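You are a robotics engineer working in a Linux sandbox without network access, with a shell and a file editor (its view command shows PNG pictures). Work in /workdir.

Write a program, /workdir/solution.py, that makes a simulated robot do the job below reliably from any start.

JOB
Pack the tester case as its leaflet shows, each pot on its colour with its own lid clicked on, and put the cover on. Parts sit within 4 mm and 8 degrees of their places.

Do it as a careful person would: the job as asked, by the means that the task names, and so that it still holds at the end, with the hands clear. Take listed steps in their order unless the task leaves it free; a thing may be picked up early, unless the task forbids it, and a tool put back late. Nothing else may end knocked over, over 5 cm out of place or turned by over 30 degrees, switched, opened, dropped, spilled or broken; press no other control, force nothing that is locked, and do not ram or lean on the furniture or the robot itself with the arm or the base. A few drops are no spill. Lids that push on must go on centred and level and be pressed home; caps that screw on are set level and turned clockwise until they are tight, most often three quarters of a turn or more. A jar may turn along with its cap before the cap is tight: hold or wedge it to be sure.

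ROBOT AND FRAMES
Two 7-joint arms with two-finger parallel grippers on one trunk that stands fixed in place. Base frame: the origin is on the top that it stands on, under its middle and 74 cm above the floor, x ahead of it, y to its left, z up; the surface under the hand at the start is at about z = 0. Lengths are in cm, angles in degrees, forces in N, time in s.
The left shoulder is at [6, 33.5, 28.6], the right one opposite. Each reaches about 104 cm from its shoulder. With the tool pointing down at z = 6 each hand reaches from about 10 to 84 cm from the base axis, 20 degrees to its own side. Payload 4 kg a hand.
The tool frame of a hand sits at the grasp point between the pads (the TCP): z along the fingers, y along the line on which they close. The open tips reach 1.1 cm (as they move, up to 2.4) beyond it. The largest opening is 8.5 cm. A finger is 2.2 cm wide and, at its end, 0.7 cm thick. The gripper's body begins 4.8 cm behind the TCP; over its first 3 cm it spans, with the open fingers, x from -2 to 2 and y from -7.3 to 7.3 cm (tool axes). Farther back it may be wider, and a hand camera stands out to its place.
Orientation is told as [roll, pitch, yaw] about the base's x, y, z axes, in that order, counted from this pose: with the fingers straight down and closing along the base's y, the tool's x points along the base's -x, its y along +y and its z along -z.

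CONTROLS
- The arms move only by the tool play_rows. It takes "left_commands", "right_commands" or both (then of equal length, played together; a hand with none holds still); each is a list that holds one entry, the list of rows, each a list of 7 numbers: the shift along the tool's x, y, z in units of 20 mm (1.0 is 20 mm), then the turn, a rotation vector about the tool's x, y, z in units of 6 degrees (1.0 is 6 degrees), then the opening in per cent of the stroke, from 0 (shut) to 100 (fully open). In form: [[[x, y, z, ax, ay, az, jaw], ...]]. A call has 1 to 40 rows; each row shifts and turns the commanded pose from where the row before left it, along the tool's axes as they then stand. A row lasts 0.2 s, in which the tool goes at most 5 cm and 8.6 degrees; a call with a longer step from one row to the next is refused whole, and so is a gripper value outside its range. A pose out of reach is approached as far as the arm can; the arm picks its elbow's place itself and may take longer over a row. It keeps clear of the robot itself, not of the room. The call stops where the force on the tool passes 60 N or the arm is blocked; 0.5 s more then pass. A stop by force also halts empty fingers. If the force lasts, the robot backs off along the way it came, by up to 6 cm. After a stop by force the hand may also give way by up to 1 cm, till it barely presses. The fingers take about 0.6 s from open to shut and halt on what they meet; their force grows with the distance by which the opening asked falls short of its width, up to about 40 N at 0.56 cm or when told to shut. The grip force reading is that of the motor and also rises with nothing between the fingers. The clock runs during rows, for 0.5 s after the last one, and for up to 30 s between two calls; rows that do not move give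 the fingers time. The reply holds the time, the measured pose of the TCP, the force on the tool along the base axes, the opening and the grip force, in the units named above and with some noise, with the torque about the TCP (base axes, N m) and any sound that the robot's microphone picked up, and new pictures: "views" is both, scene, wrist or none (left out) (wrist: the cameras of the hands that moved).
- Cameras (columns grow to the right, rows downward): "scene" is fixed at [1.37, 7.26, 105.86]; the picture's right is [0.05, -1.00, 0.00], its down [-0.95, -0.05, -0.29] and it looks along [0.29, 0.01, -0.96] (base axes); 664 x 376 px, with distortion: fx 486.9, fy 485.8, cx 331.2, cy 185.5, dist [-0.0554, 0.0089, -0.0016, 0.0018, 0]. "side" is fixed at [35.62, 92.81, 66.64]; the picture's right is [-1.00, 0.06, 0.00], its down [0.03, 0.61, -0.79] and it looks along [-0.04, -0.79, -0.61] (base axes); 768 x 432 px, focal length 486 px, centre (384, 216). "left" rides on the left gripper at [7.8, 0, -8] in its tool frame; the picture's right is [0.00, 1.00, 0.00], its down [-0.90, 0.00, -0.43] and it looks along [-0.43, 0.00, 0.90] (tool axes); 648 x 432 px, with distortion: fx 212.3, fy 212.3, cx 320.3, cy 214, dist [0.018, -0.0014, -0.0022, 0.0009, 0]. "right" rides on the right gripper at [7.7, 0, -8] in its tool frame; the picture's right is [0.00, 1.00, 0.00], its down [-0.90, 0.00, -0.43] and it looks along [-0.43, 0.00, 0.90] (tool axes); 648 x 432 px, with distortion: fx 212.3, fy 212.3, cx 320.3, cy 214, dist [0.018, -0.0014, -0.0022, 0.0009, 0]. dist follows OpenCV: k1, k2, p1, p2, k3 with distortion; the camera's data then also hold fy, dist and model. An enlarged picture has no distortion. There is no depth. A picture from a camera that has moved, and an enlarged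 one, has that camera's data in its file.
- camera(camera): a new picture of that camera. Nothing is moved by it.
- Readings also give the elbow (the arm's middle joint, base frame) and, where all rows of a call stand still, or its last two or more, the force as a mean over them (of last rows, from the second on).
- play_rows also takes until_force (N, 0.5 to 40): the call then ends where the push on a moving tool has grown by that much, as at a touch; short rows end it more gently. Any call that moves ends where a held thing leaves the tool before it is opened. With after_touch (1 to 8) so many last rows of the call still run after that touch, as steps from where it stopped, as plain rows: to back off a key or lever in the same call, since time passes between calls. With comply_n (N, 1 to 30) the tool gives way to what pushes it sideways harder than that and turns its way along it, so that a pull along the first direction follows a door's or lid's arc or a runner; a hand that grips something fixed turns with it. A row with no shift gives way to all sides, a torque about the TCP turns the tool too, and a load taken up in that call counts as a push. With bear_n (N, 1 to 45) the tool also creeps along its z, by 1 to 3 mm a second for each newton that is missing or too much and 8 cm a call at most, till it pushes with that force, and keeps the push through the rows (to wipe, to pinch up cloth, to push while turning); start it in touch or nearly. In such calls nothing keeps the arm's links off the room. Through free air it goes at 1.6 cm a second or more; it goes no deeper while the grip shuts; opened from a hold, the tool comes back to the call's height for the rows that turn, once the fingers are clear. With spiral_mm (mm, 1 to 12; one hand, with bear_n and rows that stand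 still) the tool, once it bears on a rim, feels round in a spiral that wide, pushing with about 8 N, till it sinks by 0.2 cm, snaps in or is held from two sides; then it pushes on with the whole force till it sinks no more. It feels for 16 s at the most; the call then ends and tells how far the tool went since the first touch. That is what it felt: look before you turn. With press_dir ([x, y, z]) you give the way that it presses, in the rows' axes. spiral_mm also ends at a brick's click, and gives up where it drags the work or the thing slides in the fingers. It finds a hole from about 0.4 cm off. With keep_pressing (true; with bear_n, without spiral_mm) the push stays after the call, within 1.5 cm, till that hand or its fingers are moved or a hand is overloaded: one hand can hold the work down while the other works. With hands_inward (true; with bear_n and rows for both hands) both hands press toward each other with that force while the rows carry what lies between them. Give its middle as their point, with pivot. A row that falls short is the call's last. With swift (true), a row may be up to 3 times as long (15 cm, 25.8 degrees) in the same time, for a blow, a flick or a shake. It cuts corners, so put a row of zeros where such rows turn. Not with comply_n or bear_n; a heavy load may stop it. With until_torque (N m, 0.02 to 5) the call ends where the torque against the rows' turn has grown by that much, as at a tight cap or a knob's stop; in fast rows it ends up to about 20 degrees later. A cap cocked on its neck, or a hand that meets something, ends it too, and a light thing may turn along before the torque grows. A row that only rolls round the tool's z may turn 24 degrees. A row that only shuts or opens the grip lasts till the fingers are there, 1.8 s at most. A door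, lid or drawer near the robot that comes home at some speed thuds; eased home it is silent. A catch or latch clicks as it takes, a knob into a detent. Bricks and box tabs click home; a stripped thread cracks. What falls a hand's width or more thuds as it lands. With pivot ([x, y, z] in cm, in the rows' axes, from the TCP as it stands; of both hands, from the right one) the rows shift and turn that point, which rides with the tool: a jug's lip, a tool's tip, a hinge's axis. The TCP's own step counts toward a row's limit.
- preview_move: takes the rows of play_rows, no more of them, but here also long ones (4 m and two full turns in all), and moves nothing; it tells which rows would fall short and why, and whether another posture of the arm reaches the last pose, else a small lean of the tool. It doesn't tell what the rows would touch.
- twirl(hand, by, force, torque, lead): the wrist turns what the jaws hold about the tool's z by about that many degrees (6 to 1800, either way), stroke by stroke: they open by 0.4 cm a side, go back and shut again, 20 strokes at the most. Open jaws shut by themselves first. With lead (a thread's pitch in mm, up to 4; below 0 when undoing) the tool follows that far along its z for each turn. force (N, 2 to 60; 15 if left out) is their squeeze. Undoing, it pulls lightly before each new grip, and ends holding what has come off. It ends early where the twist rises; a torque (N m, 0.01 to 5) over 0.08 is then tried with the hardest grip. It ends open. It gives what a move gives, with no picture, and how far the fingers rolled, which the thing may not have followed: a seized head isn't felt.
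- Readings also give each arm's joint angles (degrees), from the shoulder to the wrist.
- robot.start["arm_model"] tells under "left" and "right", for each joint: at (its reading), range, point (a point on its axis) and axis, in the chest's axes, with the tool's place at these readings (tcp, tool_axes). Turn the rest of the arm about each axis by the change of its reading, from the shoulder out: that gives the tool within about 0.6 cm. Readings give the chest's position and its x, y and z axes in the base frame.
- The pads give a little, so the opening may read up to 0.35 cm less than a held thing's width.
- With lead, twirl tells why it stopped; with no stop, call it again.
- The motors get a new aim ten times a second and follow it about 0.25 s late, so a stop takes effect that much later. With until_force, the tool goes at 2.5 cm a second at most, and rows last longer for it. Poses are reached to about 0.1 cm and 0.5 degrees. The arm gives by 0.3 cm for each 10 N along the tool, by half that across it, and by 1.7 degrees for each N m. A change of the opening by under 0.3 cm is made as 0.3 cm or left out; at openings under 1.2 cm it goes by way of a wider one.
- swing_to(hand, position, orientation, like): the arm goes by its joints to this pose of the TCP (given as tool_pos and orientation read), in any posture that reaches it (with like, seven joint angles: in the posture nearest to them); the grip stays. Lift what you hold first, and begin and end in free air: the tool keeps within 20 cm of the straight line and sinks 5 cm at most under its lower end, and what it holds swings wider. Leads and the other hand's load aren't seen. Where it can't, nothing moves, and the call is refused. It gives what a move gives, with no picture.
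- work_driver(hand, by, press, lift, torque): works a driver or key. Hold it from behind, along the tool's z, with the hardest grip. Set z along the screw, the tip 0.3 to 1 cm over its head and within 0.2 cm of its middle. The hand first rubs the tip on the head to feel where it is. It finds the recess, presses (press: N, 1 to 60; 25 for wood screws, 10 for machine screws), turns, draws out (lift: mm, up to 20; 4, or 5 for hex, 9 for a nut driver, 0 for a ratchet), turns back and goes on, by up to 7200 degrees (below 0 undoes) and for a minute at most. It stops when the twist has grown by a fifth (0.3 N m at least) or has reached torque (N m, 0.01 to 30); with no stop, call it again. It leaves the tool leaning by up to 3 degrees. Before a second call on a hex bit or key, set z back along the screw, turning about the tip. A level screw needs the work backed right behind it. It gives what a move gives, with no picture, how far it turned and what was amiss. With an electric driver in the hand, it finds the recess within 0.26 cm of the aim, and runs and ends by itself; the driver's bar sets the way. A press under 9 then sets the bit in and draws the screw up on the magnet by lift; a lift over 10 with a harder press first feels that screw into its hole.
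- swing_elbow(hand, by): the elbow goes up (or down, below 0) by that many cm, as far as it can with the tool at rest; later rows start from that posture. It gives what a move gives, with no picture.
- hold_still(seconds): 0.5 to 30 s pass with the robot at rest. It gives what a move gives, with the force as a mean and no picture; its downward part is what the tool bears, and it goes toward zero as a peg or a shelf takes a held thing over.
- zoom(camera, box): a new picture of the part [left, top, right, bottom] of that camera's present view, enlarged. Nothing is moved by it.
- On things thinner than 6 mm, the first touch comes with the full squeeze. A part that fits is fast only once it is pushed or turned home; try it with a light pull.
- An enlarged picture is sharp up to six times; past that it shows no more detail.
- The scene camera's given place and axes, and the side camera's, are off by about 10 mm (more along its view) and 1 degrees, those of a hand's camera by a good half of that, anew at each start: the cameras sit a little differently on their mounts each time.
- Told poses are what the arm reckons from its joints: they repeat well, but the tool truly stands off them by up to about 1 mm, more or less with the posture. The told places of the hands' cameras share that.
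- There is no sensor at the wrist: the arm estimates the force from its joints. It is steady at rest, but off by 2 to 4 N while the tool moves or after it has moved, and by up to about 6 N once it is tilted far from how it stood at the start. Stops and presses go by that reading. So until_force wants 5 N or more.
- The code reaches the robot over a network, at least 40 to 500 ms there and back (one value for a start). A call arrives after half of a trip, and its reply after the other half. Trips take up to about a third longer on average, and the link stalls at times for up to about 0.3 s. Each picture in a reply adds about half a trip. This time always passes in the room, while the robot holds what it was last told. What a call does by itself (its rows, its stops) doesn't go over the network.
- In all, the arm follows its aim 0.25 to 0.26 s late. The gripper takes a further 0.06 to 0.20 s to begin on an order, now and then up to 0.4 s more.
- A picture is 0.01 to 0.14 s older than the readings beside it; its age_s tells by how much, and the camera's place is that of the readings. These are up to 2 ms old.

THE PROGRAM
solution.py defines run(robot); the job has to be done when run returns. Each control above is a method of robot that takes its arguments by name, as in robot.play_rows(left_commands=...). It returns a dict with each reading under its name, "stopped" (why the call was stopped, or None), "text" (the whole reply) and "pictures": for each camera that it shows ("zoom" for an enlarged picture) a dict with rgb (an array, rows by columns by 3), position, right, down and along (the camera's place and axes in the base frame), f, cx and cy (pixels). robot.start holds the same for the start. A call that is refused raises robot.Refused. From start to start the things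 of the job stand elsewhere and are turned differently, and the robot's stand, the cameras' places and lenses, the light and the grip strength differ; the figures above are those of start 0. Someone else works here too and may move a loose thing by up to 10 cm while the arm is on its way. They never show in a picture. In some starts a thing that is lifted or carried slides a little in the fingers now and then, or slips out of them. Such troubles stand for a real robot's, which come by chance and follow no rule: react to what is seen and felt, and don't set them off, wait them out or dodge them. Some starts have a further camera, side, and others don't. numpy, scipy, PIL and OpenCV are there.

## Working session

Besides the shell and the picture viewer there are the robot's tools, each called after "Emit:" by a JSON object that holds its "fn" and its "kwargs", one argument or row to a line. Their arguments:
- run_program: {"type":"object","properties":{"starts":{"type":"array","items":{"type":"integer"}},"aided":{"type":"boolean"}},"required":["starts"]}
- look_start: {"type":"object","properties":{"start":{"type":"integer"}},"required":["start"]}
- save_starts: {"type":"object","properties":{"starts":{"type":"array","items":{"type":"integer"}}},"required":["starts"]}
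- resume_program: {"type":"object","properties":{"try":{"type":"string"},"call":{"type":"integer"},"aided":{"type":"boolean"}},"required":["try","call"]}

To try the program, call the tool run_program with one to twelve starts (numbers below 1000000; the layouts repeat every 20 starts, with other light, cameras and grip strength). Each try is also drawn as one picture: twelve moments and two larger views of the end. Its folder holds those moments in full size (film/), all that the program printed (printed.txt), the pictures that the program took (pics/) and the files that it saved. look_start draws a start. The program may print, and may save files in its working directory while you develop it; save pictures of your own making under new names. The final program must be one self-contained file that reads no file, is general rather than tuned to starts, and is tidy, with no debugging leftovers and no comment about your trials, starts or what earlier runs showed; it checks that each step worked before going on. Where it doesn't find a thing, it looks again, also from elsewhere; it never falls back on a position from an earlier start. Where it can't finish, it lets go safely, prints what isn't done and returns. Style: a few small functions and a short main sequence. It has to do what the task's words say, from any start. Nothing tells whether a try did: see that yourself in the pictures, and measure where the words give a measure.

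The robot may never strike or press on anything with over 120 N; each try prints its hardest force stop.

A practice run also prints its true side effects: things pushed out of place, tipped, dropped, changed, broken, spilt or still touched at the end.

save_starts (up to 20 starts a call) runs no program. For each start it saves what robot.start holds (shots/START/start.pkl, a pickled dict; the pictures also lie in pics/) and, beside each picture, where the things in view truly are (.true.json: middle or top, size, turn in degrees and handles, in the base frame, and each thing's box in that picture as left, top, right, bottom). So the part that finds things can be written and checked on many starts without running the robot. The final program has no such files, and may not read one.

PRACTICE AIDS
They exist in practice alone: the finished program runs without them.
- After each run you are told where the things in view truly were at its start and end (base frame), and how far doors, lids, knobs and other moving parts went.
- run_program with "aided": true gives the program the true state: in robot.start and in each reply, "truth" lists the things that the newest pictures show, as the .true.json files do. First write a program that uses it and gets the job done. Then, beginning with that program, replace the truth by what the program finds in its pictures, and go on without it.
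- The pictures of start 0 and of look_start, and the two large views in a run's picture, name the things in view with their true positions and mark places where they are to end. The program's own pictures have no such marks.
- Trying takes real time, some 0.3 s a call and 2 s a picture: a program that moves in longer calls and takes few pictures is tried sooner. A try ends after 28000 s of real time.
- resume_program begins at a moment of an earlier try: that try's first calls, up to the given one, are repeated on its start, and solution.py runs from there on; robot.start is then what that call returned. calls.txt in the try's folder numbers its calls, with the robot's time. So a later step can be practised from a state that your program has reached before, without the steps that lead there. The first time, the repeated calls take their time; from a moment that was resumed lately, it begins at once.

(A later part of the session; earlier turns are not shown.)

```bash
cd /workdir && cat src/c_*.py src/d_*.py
```

```text
# ---------------------------------------------------------------- vision

GOOD_FIT = .8
CROWD = 2.5


def evidence(hsv, ranges):
    """From -1 to 1: how well these colours lie within the ranges of a paint."""
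    away = abs(hsv - np.mean(ranges, -1))
    away[..., 0] = 180 - abs(180 - away[..., 0])
    return np.clip(((np.ptp(ranges, axis=-1) / 2 - away) / (3, .05, .05)).min(-1), -1, 1)


def camera_pose(picture):
    return from_axes([picture[axis] for axis in ('right', 'down', 'along')], picture['position'])


class View:
    """A picture of a hand camera, without distortion and with the hand's own parts masked."""

    def __init__(self, picture, arm):
        self.f, self.centre, rgb = picture['f'], np.array([picture['cx'], picture['cy']]), picture['rgb']
        if 'dist' in picture:
            lens = np.array([[self.f, 0, picture['cx']], [0, self.f, picture['cy']], [0, 0, 1]])
            rgb = cv2.undistort(rgb, lens, np.array(picture['dist'], float))
        self.rgb = cv2.GaussianBlur(np.float32(rgb * arm.gains / 255), (0, 0), .8)
        self.hsv, self.glare = cv2.cvtColor(self.rgb, cv2.COLOR_RGB2HSV), rgb.min(-1) > 235
        self.arm, self.told = arm, camera_pose(picture)
        self.mask = np.pad(np.ones(np.subtract(rgb.shape[:2], 10), np.uint8), 5)
        for solid in finger_solids(arm.gap, .12) + PALM[:1]:
            outline = np.int32(self.project(carry(arm.pose, solid)))
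            cv2.fillConvexPoly(self.mask, cv2.convexHull(outline), 0)

    @property
    def camera(self):
        return self.told @ self.arm.mount

    @property
    def eye(self):
        return self.camera[:3, 3]

    def dehazed(self, thing):
        """This view without the milky veil that lies over the dark faces of the thing."""
        at, view = self.pixels(carry(thing.pose, thing.shape.dots[thing.shape.dot_paints == 'dark'])), copy.copy(self)
        if self.mask[at].any():
            veil = np.median(self.rgb[at][self.mask[at] > 0], 0)
            view.rgb = np.sqrt(np.clip(3 * (self.rgb ** 2 - veil ** 2) + .05, 0, 1))
            view.hsv = cv2.cvtColor(view.rgb, cv2.COLOR_RGB2HSV)
        return view

    def project(self, points):
        local = carry(inv(self.camera), points)
        return self.centre + self.f * local[..., :2] / local[..., 2:].clip(min=.5)

    def cast(self, pixels, height):
        """The points at this height that these pixels show."""
        rays = np.column_stack([(pixels - self.centre) / self.f, np.ones(len(pixels))]) @ self.camera[:3, :3].T
        return self.eye + rays * (height - self.eye[2]) / rays[:, 2:].clip(max=-.01)

    def pixels(self, points):
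        column, row = np.moveaxis(self.project(points).round().astype(int), -1, 0)
        return row.clip(0, self.mask.shape[0] - 1), column.clip(0, self.mask.shape[1] - 1)

    def blobs(self, paint):
        """The middle pixels of the patches of a paint that stand out from what is round them."""
        backdrop = cv2.resize(cv2.medianBlur(np.uint8(self.rgb[4::8, 4::8].clip(0, 1) * 255), 25), self.mask.shape[::-1]) / 255
        contrast = norm(np.subtract(*[rgb / (rgb.max(-1, keepdims=True) + .05) for rgb in (self.rgb, backdrop)]), axis=-1)
        found = np.uint8((evidence(self.hsv, PAINTS[paint]) > .3) & (contrast > .09)) & self.mask
        _, _, sizes, middles = cv2.connectedComponentsWithStats(cv2.morphologyEx(found, cv2.MORPH_OPEN, np.ones((3, 3))))
        return middles[1:][sizes[1:, -1] * (norm(self.cast(middles[1:], 2) - self.eye, axis=1) / self.f) ** 2 > 1]

    def votes(self, shape, poses):
        """For each pose and sample dot: how much it shows, and how well its paint agrees."""
        dots = carry(poses, shape.dots)
        sight = self.eye - dots
        facing = (sight * (shape.dot_normals @ poses[..., :3, :3].swapaxes(-1, -2))).sum(-1) / norm(sight, axis=-1)
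        at = self.pixels(dots)
        return facing.clip(min=0) * self.mask[at] * ~self.glare[at], evidence(self.hsv[at], shape.dot_ranges).clip(max=shape.dot_worths)

    def shows(self, points, thing, others):
        shown = self.mask[self.pixels(points)] > 0
        for other in others:
            if not other.shape.clear:
                shown &= ~other.hides(self.eye, points, -.1 if other is thing else .15)
        return shown

    def match(self, thing, others, reach):
        """Points on the thing's visible edges, their normals in the picture, the edges found there and their strength."""
        shape = thing.shape
        used, facing = shape.outline(carry(inv(thing.pose), self.eye[None]))
        used[used] = self.shows(carry(thing.pose, shape.edges[used]), thing, others)
        local, faces = shape.edges[used], shape.between[used]
        if not used.any():
            return local, local[:, :2], local[:, :2], local[:, 0]
        points = carry(thing.pose, local)
        pixels = self.project(points)
        along = self.project(carry(thing.pose, local + .01 * shape.tangents[used])) - pixels
        normals = along[:, ::-1] * (1, -1) / (norm(along, axis=1, keepdims=True) + 1e-9)
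        scale = self.f / norm(points - self.eye, axis=1, keepdims=True)
        span, steps = np.maximum(reach * scale, 2) * normals, np.linspace(-1, 1, 33)
        trail = pixels[:, None] + steps[:, None] * span[:, None]
        slope = norm(np.subtract(*self.beside(trail, normals * .7)), axis=-1)
        ahead, behind = self.beside(trail, normals * np.maximum(1.5, scale / 16), cv2.COLOR_RGB2HSV)
        sides = np.sign(((self.project(carry(thing.pose, shape.middles[faces])) - pixels[:, None]) * normals[:, None]).sum(-1))
        change = [evidence(ahead, ranges) - evidence(behind, ranges) for ranges in shape.ranges[faces.T][:, :, None]]
        painted = ((sides * facing[used]).T[..., None] * change).sum(0).clip(-1, 2)
        peak = (slope[:, 1:-1] >= slope[:, :-2]) & (slope[:, 1:-1] >= slope[:, 2:]) & (slope[:, 1:-1] > .012)
        best = (peak * (slope ** .5 * np.exp(painted / 2 - steps ** 2))[:, 1:-1]).argmax(1)
        before, top, after = np.take_along_axis(slope, best[:, None] + np.arange(3), 1).T
        shift = steps[best + 1] + ((after - before) / (2 * top - before - after + 1e-9)).clip(-1, 1) / 32
        shift[~peak.any(1)] = 50
        across, beside = abs((pixels[:, None] - pixels) @ np.stack([normals, normals[:, ::-1] * (1, -1)], -1)).transpose(2, 0, 1)
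        crowded = (across > .5) & (across < CROWD) & (beside < .6 * shape.spacing * scale)
        found = points, normals / np.maximum(reach / 4 * scale, .4), pixels + shift[:, None] * span, (top / .08).clip(max=1)
        return [item[~crowded.any(1)] for item in found]

    def beside(self, trail, offset, code=None):
        sides = [cv2.remap(self.rgb, np.float32(trail + sign * offset[:, None]), None, cv2.INTER_CUBIC) for sign in (1, -1)]
        return [cv2.cvtColor(side, code) for side in sides] if code else sides


def score(shape, poses, views):
    """How well the paints agree with the views in each pose."""
    weights, votes = np.concatenate([view.votes(shape, poses) for view in views], -1)
    return (weights * votes).sum(-1) / (weights.sum(-1) + 15)


def search(shape, poses, views, freedom, settle=lambda poses: poses, weight=1 / 6):
    """The pose near one of these whose paints agree best with the views; low poses are the likelier."""
    for spread in (1, .7, .45, .3, .2, .1):
        seeds = poses[np.arange(max(120, 12 * len(poses))) % len(poses)]
        changes = RANDOM.normal(0, spread, (len(seeds), len(freedom))) @ freedom
        poses = settle(np.concatenate([poses, nudge(seeds, changes)]))
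        poses = poses[np.argsort(poses[:, 2, 3] * weight - score(shape, poses, views))[:int(3 + 12 * spread)]]
    return poses[0]


def agreement(thing, views, others):
    """How much of the thing the views show, and how well that agrees with its paints (-1 to 1)."""
    shown = agreed = 0
    for view in views:
        weights, votes = view.votes(thing.shape, thing.pose)
        weights *= view.shows(carry(thing.pose, thing.shape.dots), thing, others)
        shown, agreed = shown + weights.sum(), agreed + weights @ votes
    return shown, agreed / (shown + 1e-9)


def fit(thing, views, others, freedom, reach=.3, riders=()):
    """Moves the thing, with its riders, onto the edges in the views. Returns the share of its edges that are met."""
    start, amounts = thing.pose, np.zeros(len(freedom))
    probes, pairs = np.vstack([amounts, .01 * np.eye(len(freedom))]), list(itertools.product(views, [thing, *riders]))
    for span in (reach, reach * .6, max(reach * .3, .1), .1):
        matches = [view.match(member, others, span) for view, member in pairs]
        for _ in range(4):
            shifts = nudge(start, (amounts + probes) @ freedom) @ inv(thing.pose)
            misses = np.hstack([((view.project(carry(shifts, points)) - found) * normals).sum(-1)
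                                for (view, _), (points, normals, found, _) in zip(pairs, matches)])
            slopes, weights = (misses[1:] - misses[0]) / .01, .2 / (1 + misses[0] ** 2 / 4) ** 2
            amounts -= np.linalg.solve(slopes * weights @ slopes.T + np.eye(len(freedom)),
                                       slopes * weights @ misses[0] + amounts)
        thing.pose = nudge(start, amounts @ freedom)
    return np.hstack([match[3] for match in matches]) @ (abs(misses[0]) < 2) / (misses.shape[1] + 5)


def best_fit(thing, views, others, freedom, reach, riders=(), tries=5, hint=None, enough=GOOD_FIT):
    """Fits the thing from its pose, from a hint and from poses round them, till it fits well. Returns that share."""
    start, results = thing.pose, []
    for k in range(1, tries + 1):
        support = fit(thing, views, others, freedom, reach, riders)
        distance, angle = apart(start, thing.pose)
        oddness = (distance + np.radians(angle) * thing.shape.radius) / 15
        results.append((support + agreement(thing, views, others)[1] / 2 - oddness, support, thing.pose))
        _, support, best = max(results, key=lambda result: result[0])
        if support > enough:
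            break
        scatter = RANDOM.normal(0, (k - 1) % 3, len(freedom)) @ freedom
        thing.pose = hint if k == 2 and hint is not None else nudge(best if k % 2 else start, scatter)
    thing.pose = best
    return support


# ---------------------------------------------------------------- arms

FULL_GAP = 8.5
PALM = [cylinder(3.8, (-6.5, -13)), box((-5.8, 0), (-1.8, 1.8), (-7.2, -11.3)),
        box((6.4, 10.8), (-2.2, 2.2), (-7.5, -12)), box((0, 7.5), (-4.7, 4.7), (-13.5, -17))]
LINK_RADII = np.array([8.5, 6, 5.5, 6.5, 8.5, 6, 5, 5.5, 6.5, 5.5, 5.5, 8, 8])


def tip_reach(gap):
    """How far the finger tips stand beyond the TCP."""
    return np.sqrt(5.67 ** 2 - (gap / 2 - .54) ** 2) - 3.18


def finger_solids(gap, grown=0.):
    half, tip, knuckle = gap / 2 - grown, tip_reach(gap) + grown, min(6.4 + gap / 7, 7.3)
    pad = [(half, tip), (half + .75 + 2 * grown, tip), (half + 1.4, tip - 1.3), (half + 1.4, tip - 3.8), (half, tip - 3.8)]
    links = [(half + .2, tip - 3.8), (half + 1.4, tip - 3), (half + 3.1, tip - 4.8), (knuckle, -6.5), (knuckle, -9), (.7, -8)]
    return [np.array([(x, side * y, z) for y, z in section for x in (-wide - grown, wide + grown)])
            for side in (1, -1) for section, wide in ((pad, 1.1), (links, 1.8))]


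def spread_points(solids):
    """Points at the corners of the solids and between them."""
    points = [a + share * (b - a) for solid in solids for a, b in itertools.combinations(solid, 2)
              for share in (0, .25, .5, .75, 1)]
    grid = np.array([point / (.35 if point[2] > -1.5 else .8 if point[2] > -5 else 1.5) for point in points]).round()
    return np.array(points)[np.unique(grid, axis=0, return_index=True)[1]]


class Arm:
    """One arm: its readings, its kinematics and its moves."""

    def __init__(self, robot, side):
        model, chest = robot.start['arm_model'][side], from_axes(robot.start['chest axes'], robot.start['chest position'])
        self.robot, self.side, self.mount, self.gains = robot, side, np.eye(4), np.ones(3)
        self.rest, self.limits = np.array(model['at']), np.array(model['range'])
        self.tool = chest @ from_axes(model['tool_axes'], model['tcp'])
        self.places, self.axes = carry(chest, np.array(model['point'])), model['axis'] @ chest[:3, :3].T
        self.twists = [np.vstack([np.column_stack([np.cross(np.eye(3), axis), np.cross(place, axis)]), np.zeros(4)])
                       for place, axis in zip(self.places, self.axes)]
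        self.snaps = 0
        self.read(robot.start)
        self.opening, picture = FULL_GAP, robot.start['pictures'][side]
        self.camera_in_hand, self.parked = inv(self.pose) @ camera_pose(picture), self.angles
        view = View(picture, self)
        self.gains = WOOD_RGB / 255 / np.median(view.rgb[evidence(view.hsv, PAINTS['wood']) * view.mask > 0], 0)

    def read(self, reply):
        self.reply, self.gap = reply, reply[self.side + '_finger_gap']
        self.snaps += 'snap' in str(reply.get('heard'))
        self.angles = np.array(reply[self.side + '_joint angles'])
        turn = Rotation.from_euler('xyz', reply[self.side + '_orientation'], degrees=True).as_rotvec(degrees=True)
        self.pose = self.aim = frame(reply[self.side + '_tool_pos'], turn) @ DOWN

    def holds(self, part):
        return self.gap > part.width - .65

    def chain(self, angles):
        """Tool poses, joint places and joint axes for rows of joint angles."""
        link, places, axes = np.tile(np.eye(4), (len(angles), 1, 1)), [], []
        for place, axis, twist, angle in zip(self.places, self.axes, self.twists, np.radians(angles - self.rest).T):
            places.append(link[:, :3, :3] @ place + link[:, :3, 3])
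            axes.append(link[:, :3, :3] @ axis)
            link = link @ (np.eye(4) + np.sin(angle)[:, None, None] * twist + (1 - np.cos(angle))[:, None, None] * twist @ twist)
        return link @ self.tool, np.stack(places, 1), np.stack(axes, 1)

    def solve(self, poses, angles, steps, free=np.ones(7)):
        """Joint angles for the poses by least-norm steps, and whether they get there."""
        for _ in range(steps):
            tools, places, axes = self.chain(angles)
            error = np.hstack([(poses - tools)[:, :3, 3] / 100, np.radians(turn_of(poses @ inv(tools)))])
            slopes = np.dstack([np.cross(axes, tools[:, None, :3, 3] - places) / 100, axes]) * free[:, None]
            step = np.degrees(slopes @ np.linalg.solve(slopes.swapaxes(1, 2) @ slopes + 1e-5 * np.eye(6), error[..., None]))[..., 0]
            angles = angles + step / np.maximum(1, abs(step).max(1, keepdims=True) / 35)
        return angles, norm(error, axis=1) < .005

    def upright(self, poses, swivel=0):
        """Joint angles for the poses with the elbow on top, and whether they get there."""
        x, y, _ = (carry(poses, np.array([[0, 0, -31.]]))[:, 0] - self.places[1]).T
        angles = np.tile([0, 20., swivel, 100, 0, 60, 0], (len(poses), 1))
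        angles[:, 0] = np.degrees(np.arctan2(y, x)) * self.axes[0, 2] + swivel
        angles, reached = self.solve(poses, angles, 12, np.arange(7) != 2)
        return (angles + 180) % 360 - 180, reached

    def spheres(self, angles):
        """The middles of a row of spheres that enclose the arm."""
        tools, places, _ = self.chain(angles)
        ends = [places[:, 1], places[:, 3], places[:, 5], tools[:, :3, 3]]
        shares = [(k, share) for k in range(2) for share in (0, .25, .5, .75)] + [(2, s) for s in (0, .2, .4, .6, .8)]
        return np.stack([ends[k] + share * (ends[k + 1] - ends[k]) for k, share in shares], 1)

    def play(self, poses, opening=None, rest=0, **options):
        """Takes the TCP through these poses, with the jaws at this opening. Rows count from the commanded pose, aim."""
        self.opening = self.opening if opening is None else min(opening, FULL_GAP)
        corners = [self.aim, *poses, *[poses[-1]] * rest]
        path = np.concatenate([[self.aim], *map(line, corners, corners[1:])])
        steps = inv(path[:-1]) @ path[1:]
        rows = np.column_stack([steps[:, :3, 3] / 2, turn_of(steps) / 6, np.full(len(steps), 100 * self.opening / FULL_GAP)])
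        for first in range(0, len(rows), 40):
            self.read(self.robot.play_rows(**{self.side + '_commands': [rows[first:first + 40].tolist()]}, **options))
            if self.reply['stopped']:
                return
        if np.less(apart(path[-1], self.pose), (.25, 1.2)).all() and 'bear_n' not in options:
            self.aim = nudge(path[-1], between(path[-1], self.pose) / 3)

    def swing(self, angles):
        """Goes by the joints to this posture. Tells whether the robot took the order."""
        pose = self.chain(angles[None])[0][0]
        orientation = Rotation.from_matrix((pose @ DOWN)[:3, :3]).as_euler('xyz', degrees=True)
        try:
            self.read(self.robot.swing_to(hand=self.side, position=pose[:3, 3].tolist(),
                                          orientation=orientation.tolist(), like=angles.tolist()))
        except self.robot.Refused:
            return False
        if self.reply['stopped']:
            raise Trouble(self.reply['stopped'])
        return True

    def view(self, points=None):
        """A new picture: the whole of it, or enlarged to show these points."""
        if points is None:
            return View(self.robot.camera(camera=self.side)['pictures'][self.side], self)
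        whole = self.robot.start['pictures'][self.side]
        local = carry(inv(self.pose @ self.camera_in_hand @ self.mount), points)
        pixels = (whole['cx'], whole['cy']) + whole['f'] * local[:, :2] / local[:, 2:].clip(min=.5)
        size = np.array(whole['rgb'].shape[1::-1])
        half = size / 2 * np.clip((np.ptp(pixels, axis=0) / size).max(), 1 / 5, 1)
        middle = np.clip((pixels.min(0) + pixels.max(0)) / 2, half, size - half)
        edges = np.r_[middle - half, middle + half].astype(int).tolist()
        return View(self.robot.zoom(camera=self.side, box=edges)['pictures']['zoom'], self)
```

```bash
cd /workdir && cat src/e_*.py src/f_*.py
```

```text
# ---------------------------------------------------------------- the bench and moves over it

FLAT = np.diag([1, 1, 0, 0, 0, 1.])[[0, 1, 5]]
JOINT_MARGINS = np.array([10, 6, 10, 3, 10, 6, 12])
HAND_POINTS = spread_points(finger_solids(FULL_GAP) + finger_solids(3) + PALM)
OPEN_SPACE = np.array([32, 0, 0])
PARKING = {'left': (2, 50, 30), 'right': (8, -44, 30)}


def fixture(*solids):
    return Shape([block((1, 1), (0, 1), .1, '', '')], solids)


class Bench:
    """All that is known of the room, and moves of the arms that keep clear of it."""

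    def __init__(self, robot):
        self.arms, self.busy = [Arm(robot, 'left'), Arm(robot, 'right')], None
        self.board, self.case = Thing('board', board_shape(), frame([36, 10, 0])), Thing('case', case_shape())
        leaflets = np.vstack([box((17.5, 40), (-44, 44), (0,)), box((32.5, 40), (-44, 44), (27,))])
        walls = box((-99, 99), (-99, -60.1), (0, 150)), box((36, 99), (-99, 99), (0, 150))
        self.room = Thing('room', fixture(leaflets, *walls), self.board.pose)
        pole = np.vstack([cylinder(2.2, (9,), (-2.4, 0)), cylinder(2.2, (80,), (-17, 0))])
        self.stand = Thing('stand', fixture(cylinder(5, (0, 7)), box((-13, 7.5), (-3, 3), (6.5, 11)), pole), np.eye(4))
        self.fixed = [Thing('table', fixture(box((-99, 99), (-99, 99), (-9, 0))), np.eye(4)), self.room, self.stand]
        self.fixed += [Thing('base', fixture(cylinder(4.8, (0, 22)), cylinder(7, (22, 34))), frame(arm.places[0] * (1, 1, 0)))
                       for arm in self.arms]
        self.parts = leaflet()

    def known(self):
        return [part for part in self.parts if part.pose is not None]

    def held_by(self, *holders):
        return [part for part in self.parts if part.holder in holders]

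    def things(self):
        """All that stands on the table, as far as it is known."""
        return self.fixed[2:] + [self.case] * (self.case.pose is not None) + self.known()

    def clearance(self, tools, points, skip=()):
        """For each obstacle and tool pose, the least distance from these points of the hand."""
        world, gaps = carry(tools, points), []
        for thing in [self.fixed[0], self.board, self.room] + self.things():
            if thing not in [*skip, *self.held_by(*self.arms)]:
                corners, distance = thing.corners(), np.full(world.shape[:2], 4.)
                near = ((world > corners.min(0) - 4) & (world < corners.max(0) + 4)).all(-1)
                distance[near] = thing.distance(world[near]).clip(max=4)
                gaps.append(distance.min(1) - (thing in self.fixed[1:]) - .3 * thing.shape.clear)
        return np.array(gaps)

    def slack(self, arm, angles):
        """How well each posture keeps from the joints' limits, the room and the other arm; it is usable above 0."""
        other = self.arms[arm is self.arms[0]]
        spheres, limits = arm.spheres(angles), np.minimum(angles - arm.limits[:, 0], arm.limits[:, 1] - angles)
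        spacing = norm(spheres[:, :, None] - other.spheres(other.parked[None]), axis=-1) - LINK_RADII - LINK_RADII[:, None]
        room = np.minimum(self.room.distance(spheres), self.stand.distance(spheres)) - LINK_RADII
        return np.column_stack([(limits - JOINT_MARGINS) / 4, (angles[:, 5] - 8) / 4, room[:, 1:11] - 1,
                                spacing.min(2) - 3]).min(1)

    def postures(self, arm, tools):
        """The best joint angles for each tool pose, and their slack."""
        options = [arm.upright(tools, swivel) for swivel in (20, 50, -10)]
        slacks = np.array([np.where(reached, self.slack(arm, angles), -9) for angles, reached in options])
        best, index = slacks.clip(max=4).argmax(0), np.arange(len(tools))
        return np.array([angles for angles, _ in options])[best, index], slacks[best, index]

    def margins(self, arm, angles, load, floor):
        """What each posture has to spare toward the arm's limits, each obstacle and the least height of the load."""
        tools = arm.chain(angles)[0]
        return np.vstack([self.slack(arm, angles), self.clearance(tools, load) - 1, carry(tools, load)[..., 2].min(1) - floor + 1])

    def swing_is_free(self, arm, first, last, *load):
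        """Whether the swing runs fairly straight and keeps clear of everything, or as clear as it begins."""
        angles = np.linspace(first, last, 4 + int(abs(last - first).max() / 4))
        places = arm.chain(angles)[0][:, :3, 3]
        stray = places - np.linspace(places[0], places[-1], len(places))
        if stray[:, 2].min() < -4 or norm(stray, axis=1).max() > 17:
            return False
        margins = self.margins(arm, angles, *load)
        return (margins >= np.minimum(0, margins[:, :1] - .3)).all()

    def detour(self, arm, ends, *load):
        """Postures that join two postures by free swings, found by growing a random tree from each; or None."""
        trees = [[[end]] for end in ends]
        for step in range(800):
            side = step % 2
            path, rest = [tree[int(len(tree) * RANDOM.random() ** 2)] for tree in (trees[side], trees[1 - side])]
            stops = path[-1] + np.outer(np.linspace(.6, 0, 24), rest[-1] - path[-1]) + RANDOM.normal(0, min(4 + step / 2, 12), (24, 7))
            for stop in stops[self.margins(arm, stops, *load).min(0) > .3][:4]:
                if self.swing_is_free(arm, path[-1], stop, *load):
                    trees[side].append(path + [stop])
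                    if self.swing_is_free(arm, rest[-1], stop, *load):
                        return self.shortened(arm, (path + [stop] + rest[::-1])[::-1 if side else 1], *load)
                    break

    def shortened(self, arm, stops, *load):
        for first, last in sorted(itertools.combinations(range(len(stops)), 2), key=lambda pair: pair[0] - pair[1]):
            if last > first + 1 and self.swing_is_free(arm, stops[first], stops[last], *load):
                return self.shortened(arm, stops[:first + 1] + stops[last:], *load)
        return stops

    def route(self, arm, goal, direct, load, floor):
        """Postures that lead from above the hand to above the goal by free swings, or None."""
        ends = np.array([arm.angles, self.postures(arm, goal[None])[0][0]])
        tools = arm.chain(ends)[0]
        lifts = floor - carry(tools, load)[..., 2].min(1)
        tops = [arm.solve(frame(np.outer((lifts + extra).clip(min=0), (0, 0, 1))) @ tools, ends, 5) for extra in (0, 3.5, 8)]
        for stops, reached in tops if direct else ():
            if reached.all() and self.swing_is_free(arm, *stops, load, floor):
                return stops
        return self.detour(arm, tops[0][0], load, floor)

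    def travel(self, arm, goal, opening=None, load=HAND_POINTS, floor=11):
        """Lifts the hand, swings it across and lowers it to the goal."""
        for attempt in range(4):
            stops = self.route(arm, goal, not attempt, load, floor)
            if stops is None:
                break
            lift = (arm.chain(np.array([arm.angles, stops[0]]))[0][:, 2, 3]) @ (-1, 1)
            if lift > .2:
                self.move(arm, [raised(arm.pose, lift)])
            if all(map(arm.swing, stops[1:])):
                return self.move(arm, [goal], opening)
        raise Trouble(f'the {arm.side} hand has no free way')

    def move(self, arm, path, opening=None):
        arm.play(path, opening, rest=1)
        if arm.reply['stopped'] or norm((arm.pose - path[-1])[:3, 3]) > 1:
            raise Trouble(f'the {arm.side} hand did not get through: {arm.reply["stopped"]}')

    def best_pose(self, arm, tools, costs=0):
        """The easiest of these poses in free air."""
        slack = np.minimum(self.postures(arm, tools)[1], self.clearance(tools, HAND_POINTS).min(0) * 2 - 3)
        if slack.max() < 0:
            raise Trouble(f'the {arm.side} hand cannot get there')
        return tools[np.argmin(np.where(slack < 0, 99, costs + 2 * np.exp(-slack / 2)))]

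    def park(self, arm):
        shifts = box((0, 6), (0, 6, 12), (0, 8))
        tools = products(frame(PARKING[arm.side] + shifts), about('z', np.arange(90, 271, 45))) @ DOWN
        self.travel(arm, self.best_pose(arm, self.board.pose @ tools, np.dot((.15, .005), apart(tools[2], tools))))
        arm.parked, self.busy = arm.angles, None

    def use(self, arm):
        """Gets the other arm out of the way."""
        if self.busy not in (arm, None):
            self.park(self.busy)
        self.busy = arm

    def aim(self, arm, target, distance, yaw=180):
        """Brings the hand camera over the target."""
        self.use(arm)
        turns = np.array(list(itertools.product((0, -20, 20), (0, -20, 20), range(-150, 181, 30))))
        sight = carry(arm.camera_in_hand, distance * np.array([[0, -.24, .97]]))[0]
        tools = frame(target) @ about('z', yaw + turns[:, 2]) @ DOWN @ frame(turn=turns * (1, 1, 0)) @ frame(-sight)
        self.travel(arm, self.best_pose(arm, tools, abs(turns) @ (.04, .04, .02)), opening=FULL_GAP)

    def fit_case(self, views, reach):
        """Fits the case and what is packed in it to the views. Returns how well it fits; 0 if it is not there."""
        case, old, cover = self.case, self.case.pose, self.parts[-1]
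        if cover.pose is not None and cover.hides(views[0].eye, old[None, :3, 3], 0)[0]:
            views = [view.dehazed(case) for view in views]
        case.pose = frame(old[:3, 3] * (1, 1, 0), turn_of(old) * (0, 0, 1))
        freedom = np.diag([1, 1, .4, 0, 0, 3]) * reach + np.diag([0, 0, 0, 1, 1, 0]) * (reach >= 1)
        support = best_fit(case, views, self.things(), freedom, reach, self.held_by(case))
        self.case_fit = support, *agreement(case, views, self.things())  # DEBUG
        if support + max(agreement(case, views, self.things())[1], 0) / 3 > .7:
            return support
        case.pose = old
        return 0

    def find_case(self, views):
        """Looks for the case by the colours of its wells. Returns how well it fits; 0 if it is not found."""
        case, old = self.case, self.case.pose
        spots = np.vstack([view.cast(view.blobs('blue'), FOAM_TOP) for view in views]) * (1, 1, 0)
        spots = spots[norm(spots - OPEN_SPACE, axis=1) < 45]
        if len(spots):
            poses = products(frame(spots), about('z', np.arange(0, 360, 15)) @ frame(np.negative(WELLS[4] + (0,))))
            poses = poses[np.argsort(-score(case.shape, poses, views))[:12]]
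            case.pose = search(case.shape, poses, views, FLAT * [[.8], [.8], [6]])
            support = self.fit_case(views, 1)
            if support > .5 and agreement(case, views, self.things())[0] > 40:
                return support
        case.pose = old
        return 0

    def find_board(self, views):
        """Takes the board to lie under the case, and fits it to the views if there are any."""
        board, freedom = self.board, FLAT * [[2], [2], [.7]]
        board.pose = frame(self.case.pose[:3, 3] * (1, 1, 0) + (5.5, 0, 0))
        if views:
            hint = search(board.shape, board.pose[None], views, freedom)
            best_fit(board, views, self.things(), freedom, .8, tries=12, hint=hint, enough=.75)
        self.room.pose = board.pose

    def calibrate(self, views):
        """Finds how the hand cameras sit on their mounts, from their views of the case."""
        case = self.case
        seen = [(view, view.project(case.corners()[:16])) for view in views if self.find_case([view]) > .7]
        if min(sum(view.arm is arm for view, _ in seen) for arm in self.arms) < 2:
            raise Trouble('the case cannot be made out')

        def misses(x):
            for arm, (shift, turn) in zip(self.arms, x[3:].reshape(2, 2, 3)):
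                arm.mount = frame(shift, turn)
            case.pose = frame([*x[:2], 0], [0, 0, x[2]])
            return np.r_[np.ravel([(view.project(case.corners()[:16]) - pixels) / view.f for view, pixels in seen]) * 300, x[3:] * 3]

        misses(least_squares(misses, np.r_[case.pose[:2, 3], turn_of(case.pose)[2], np.zeros(12)], loss='soft_l1').x)


# ---------------------------------------------------------------- finding the parts

YAWS = about('z', np.arange(0, 360, 20))
SURE = .7


def ground(bench, points):
    """The height of what lies under these points."""
    heights = np.zeros(points.shape[:-1])
    for thing, half, top in ((bench.board, (16.5, 42.5), BOARD_TOP), (bench.case, (9.5, 11.3), FOAM_TOP)):
        heights[(abs(carry(inv(thing.pose), points)[..., :2]) < half).all(-1)] = top
    return heights


def settled(bench, part, poses, loose=False):
    """The poses, raised or lowered till the part touches the ground. Loose, it may lie higher or in a well."""
    corners, poses = carry(poses, part.shape.corners), poses.copy()
    rise = (ground(bench, corners) - corners[..., 2]).max(-1)
    poses[..., 2, 3] += (rise - part.depth * (part.depth > 1)).clip(min=0) if loose else rise
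    return poses


def sureness(bench, part, views, support):
    """From the share of its edges that are met and from its paints: how sure (up to 2) the part's pose is."""
    shown, agreed = agreement(part, views, bench.things())
    return (support + agreed) * shown / (shown + 2) + .4 * part.shape.clear


def refit(bench, part, poses, views, spread=1.):
    """How sure the pose is that fits the views best near these, and that pose. At an edge the part may lean."""
    shape, old, middle = part.shape, part.pose, poses[0, :3, 3]
    rim = (carry(poses[0], shape.corners)[:, None] + cylinder(1.3 * spread, (0,))).reshape(-1, 3)
    heights, loose, turn = ground(bench, rim), ground(bench, middle[None])[0] > BOARD_TOP, 25 / shape.radius
    uphill = (heights - heights.min()) @ (rim - middle) * (1, 1, 0)
    tip = turn * (loose or uphill.any())
    lean = np.r_[0, 0, 0, np.cross(uphill, (0, 0, 1))] * 2 * tip / (norm(uphill) + .01)
    freedom, results = np.diag([.3, .3, .05 + tip / 100 + loose / 3, tip / 2, tip / 2, turn / 2]), []
    for amount, reach in ((0, 1), (1, 1), (-1, 1), (0, 2.5), (.7, 1.5), (1.3, 1)):
        part.pose = search(shape, nudge(poses, amount * lean), views, np.diag([.7, .7, loose, tip * loose, tip * loose, turn]) * spread,
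                           lambda poses: settled(bench, part, poses, loose))
        support = best_fit(part, views, bench.things(), freedom, max(.3 * reach, shape.radius / 20), tries=2 + 4 * shape.clear)
        results.append((sureness(bench, part, views, support), support, settled(bench, part, part.pose[None], True)[0]))
        if support > GOOD_FIT or results[0][0] < .4:
            break
    part.pose = old
    sure, _, pose = max(results, key=lambda result: result[0] + result[1])
    return sure, pose


def vacant(bench, point, margin=.05):
    """Whether this point is over the table and in no known thing but the case."""
    x, y, _ = point - bench.board.pose[:3, 3]
    return (point[0] > -8 and x < 18 and abs(y) < 52
            and all(thing.distance(point[None])[0] > margin for thing in bench.things() if thing is not bench.case))


def seeing(bench, point, views):
    """The two views that show this point best."""
    others = [thing for thing in bench.things() if thing.distance(point[None])[0] > 0]
    views = [view for view in views if view.shows(point[None], None, others)[0]]
    return sorted(views, key=lambda view: norm(view.eye - point) / view.f)[:2]


def has_room(bench, part, pose):
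    """Whether the part could lie in this pose without cutting into another loose part."""
    body, others = Thing('', part.shape, pose), [other for other in bench.held_by(None) if other.pose is not None]
    return vacant(bench, pose[:3, 3], -.3) and all(body.distance(carry(other.pose, other.shape.dots)).min() > -.5 for other in others)


def candidates(bench, part, views):
    """Poses in which the views show a part like this one, and how sure each is."""
    shape, spots, guesses = part.shape, [], []
    key = shape.dots[shape.dot_paints == shape.key].mean(0)
    height = (shape.corners[:, 2].max() + key[2]) / 2 - shape.corners[:, 2].min()
    for view in views:
        pixels = view.blobs(shape.key)
        pixels = pixels[norm((view.cast(pixels, FLOOR) - (bench.case.pose @ part.seat)[:3, 3])[:, :2], axis=1) > 1.5]
        for spot in view.cast(pixels, ground(bench, view.cast(pixels, height + 2))[:, None] + height):
            if all(norm(spot - other) > 1.2 for other in spots) and vacant(bench, spot) and seeing(bench, spot, [view]):
                spots.append(spot)
    for rest, spot in itertools.product(part.rests, spots):
        best, jitter = seeing(bench, spot, views), RANDOM.normal(0, .6, (6 * len(YAWS), 3))
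        poses = settled(bench, part, frame(spot + jitter) @ np.tile(YAWS, (6, 1, 1)) @ rest @ frame(-key))
        scores = score(shape, poses, best)
        guesses.append((scores.max() + .2 * np.allclose(rest, np.eye(4)), poses[np.argsort(-scores)[:5]], best))
    guesses = sorted(guesses, key=lambda guess: -guess[0])[:10]
    for pose in () if part.last is None else (part.last, bench.case.pose @ part.seat):
        if apart(pose, part.last)[0] < 6 and seeing(bench, pose[:3, 3], views):
            guesses.append((1, pose[None], seeing(bench, pose[:3, 3], views)))
    return [(*refit(bench, part, poses, best), part) for top, poses, best in guesses if top > .1]


def look(bench, views):
    """Brings the belief in line with the views: checks the known things, then seeks the missing parts."""
    shown, agreed = agreement(bench.case, views, bench.things())
    if shown > 50 and agreed < .4:
        bench.find_case(views)
    for part in bench.known():
        shown, agreed = agreement(part, views, bench.things())
        if shown > 20 and part.holder is None:
            sure, pose = refit(bench, part, part.pose[None], seeing(bench, part.pose[:3, 3], views) or views, .3)
            if sure > part.sure - .1:
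                part.pose, part.sure = pose, sure
            elif agreed < 0 and sure < SURE:
                part.forget()
    large = [part for part in bench.parts if part.shape.radius > 4]
    for group, least in ((large, 1.25), ([part for part in bench.parts if part.clicks], 1.45), (bench.parts, 0)):
        found = [guess for part in group if part.pose is None for guess in candidates(bench, part, views)]
        for sure, pose, part in sorted(found, key=lambda guess: -guess[0]):
            if part.pose is None and sure > max(least, part.doubt) and has_room(bench, part, pose):
                part.pose, part.sure = pose, sure


def around(point, *halves):
    """The corners of a level rectangle round this point."""
    return point + box(*[(-half, half) for half in np.broadcast_to(halves, 2)], (0,))


def survey(bench, target, yaw=180, distance=35):
    """Views of the table round the target, from the hand that gets there."""
    for arm in bench.arms[::1 if target[1] > -3 else -1]:
        try:
            bench.aim(arm, target, distance, yaw)
            return [arm.view(), arm.view(around(target, distance * .46, distance * .6))]
        except Trouble:
            continue
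    return []


def stations(bench):
    """Points over which the hands look for parts, from right to left."""
    right, middle, left = carry(bench.board.pose, box((3,), (-27, 0, 27), (2,)))
    return [right, np.array([13, -17, 2]), np.array([13, 12, 2]), middle, left]


def circle_case(bench, arm):
    """Views of the case from four sides."""
    middle, (x, y, _), views = bench.case.pose[:3, 3], bench.case.pose[:3, 3] - arm.places[0], []
    sides = [(100, 30), (35, 21), (-35, 30), (-100, 21)]
    for side, distance in sides[::-1 if arm.angles[6] * arm.axes[0, 2] > 0 else 1]:
        bench.aim(arm, middle + (0, 0, FOAM_TOP), distance, 180 + np.degrees(np.arctan2(y, x)) - side)
        views.append(arm.view(around(middle + (0, 0, FOAM_TOP), 14)))
    return views


def get_bearings(bench):
    """Finds the case, the hand cameras' true places, the board and the parts."""
    left, right = bench.arms
    for target in ((30, 12, 0), (30, 0, 0), (30, 24, 0)):
        bench.aim(left, target, 44)
        if bench.find_case([left.view()]):
            break
    else:
        raise Trouble('the case is not to be seen')
    bench.find_board([])
    close, views = [], []
    for arm in (right, left):
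        close += circle_case(bench, arm)
        for target in stations(bench):
            if (target[1] > -3) == (arm is left):
                views += survey(bench, target)
    bench.calibrate(views[::2] + close)
    bench.find_board(views[::2])
    look(bench, views)


def locate(bench, part, yaw):
    """Looks for a part whose place is not known: where it was last, then everywhere."""
    near = [] if part.last is None else [(part.last[:3, 3] * (1, 1, 0), yaw + turn, 28) for turn in (0, -70)]
    for target in near + [(target, yaw, 35) for target in stations(bench)] + [((0, y, 2), 270, 28) for y in (-17, 17)]:
        if part.pose is None:
            look(bench, survey(bench, *target))
    if part.pose is None:
        raise Trouble('it is not to be seen')
```

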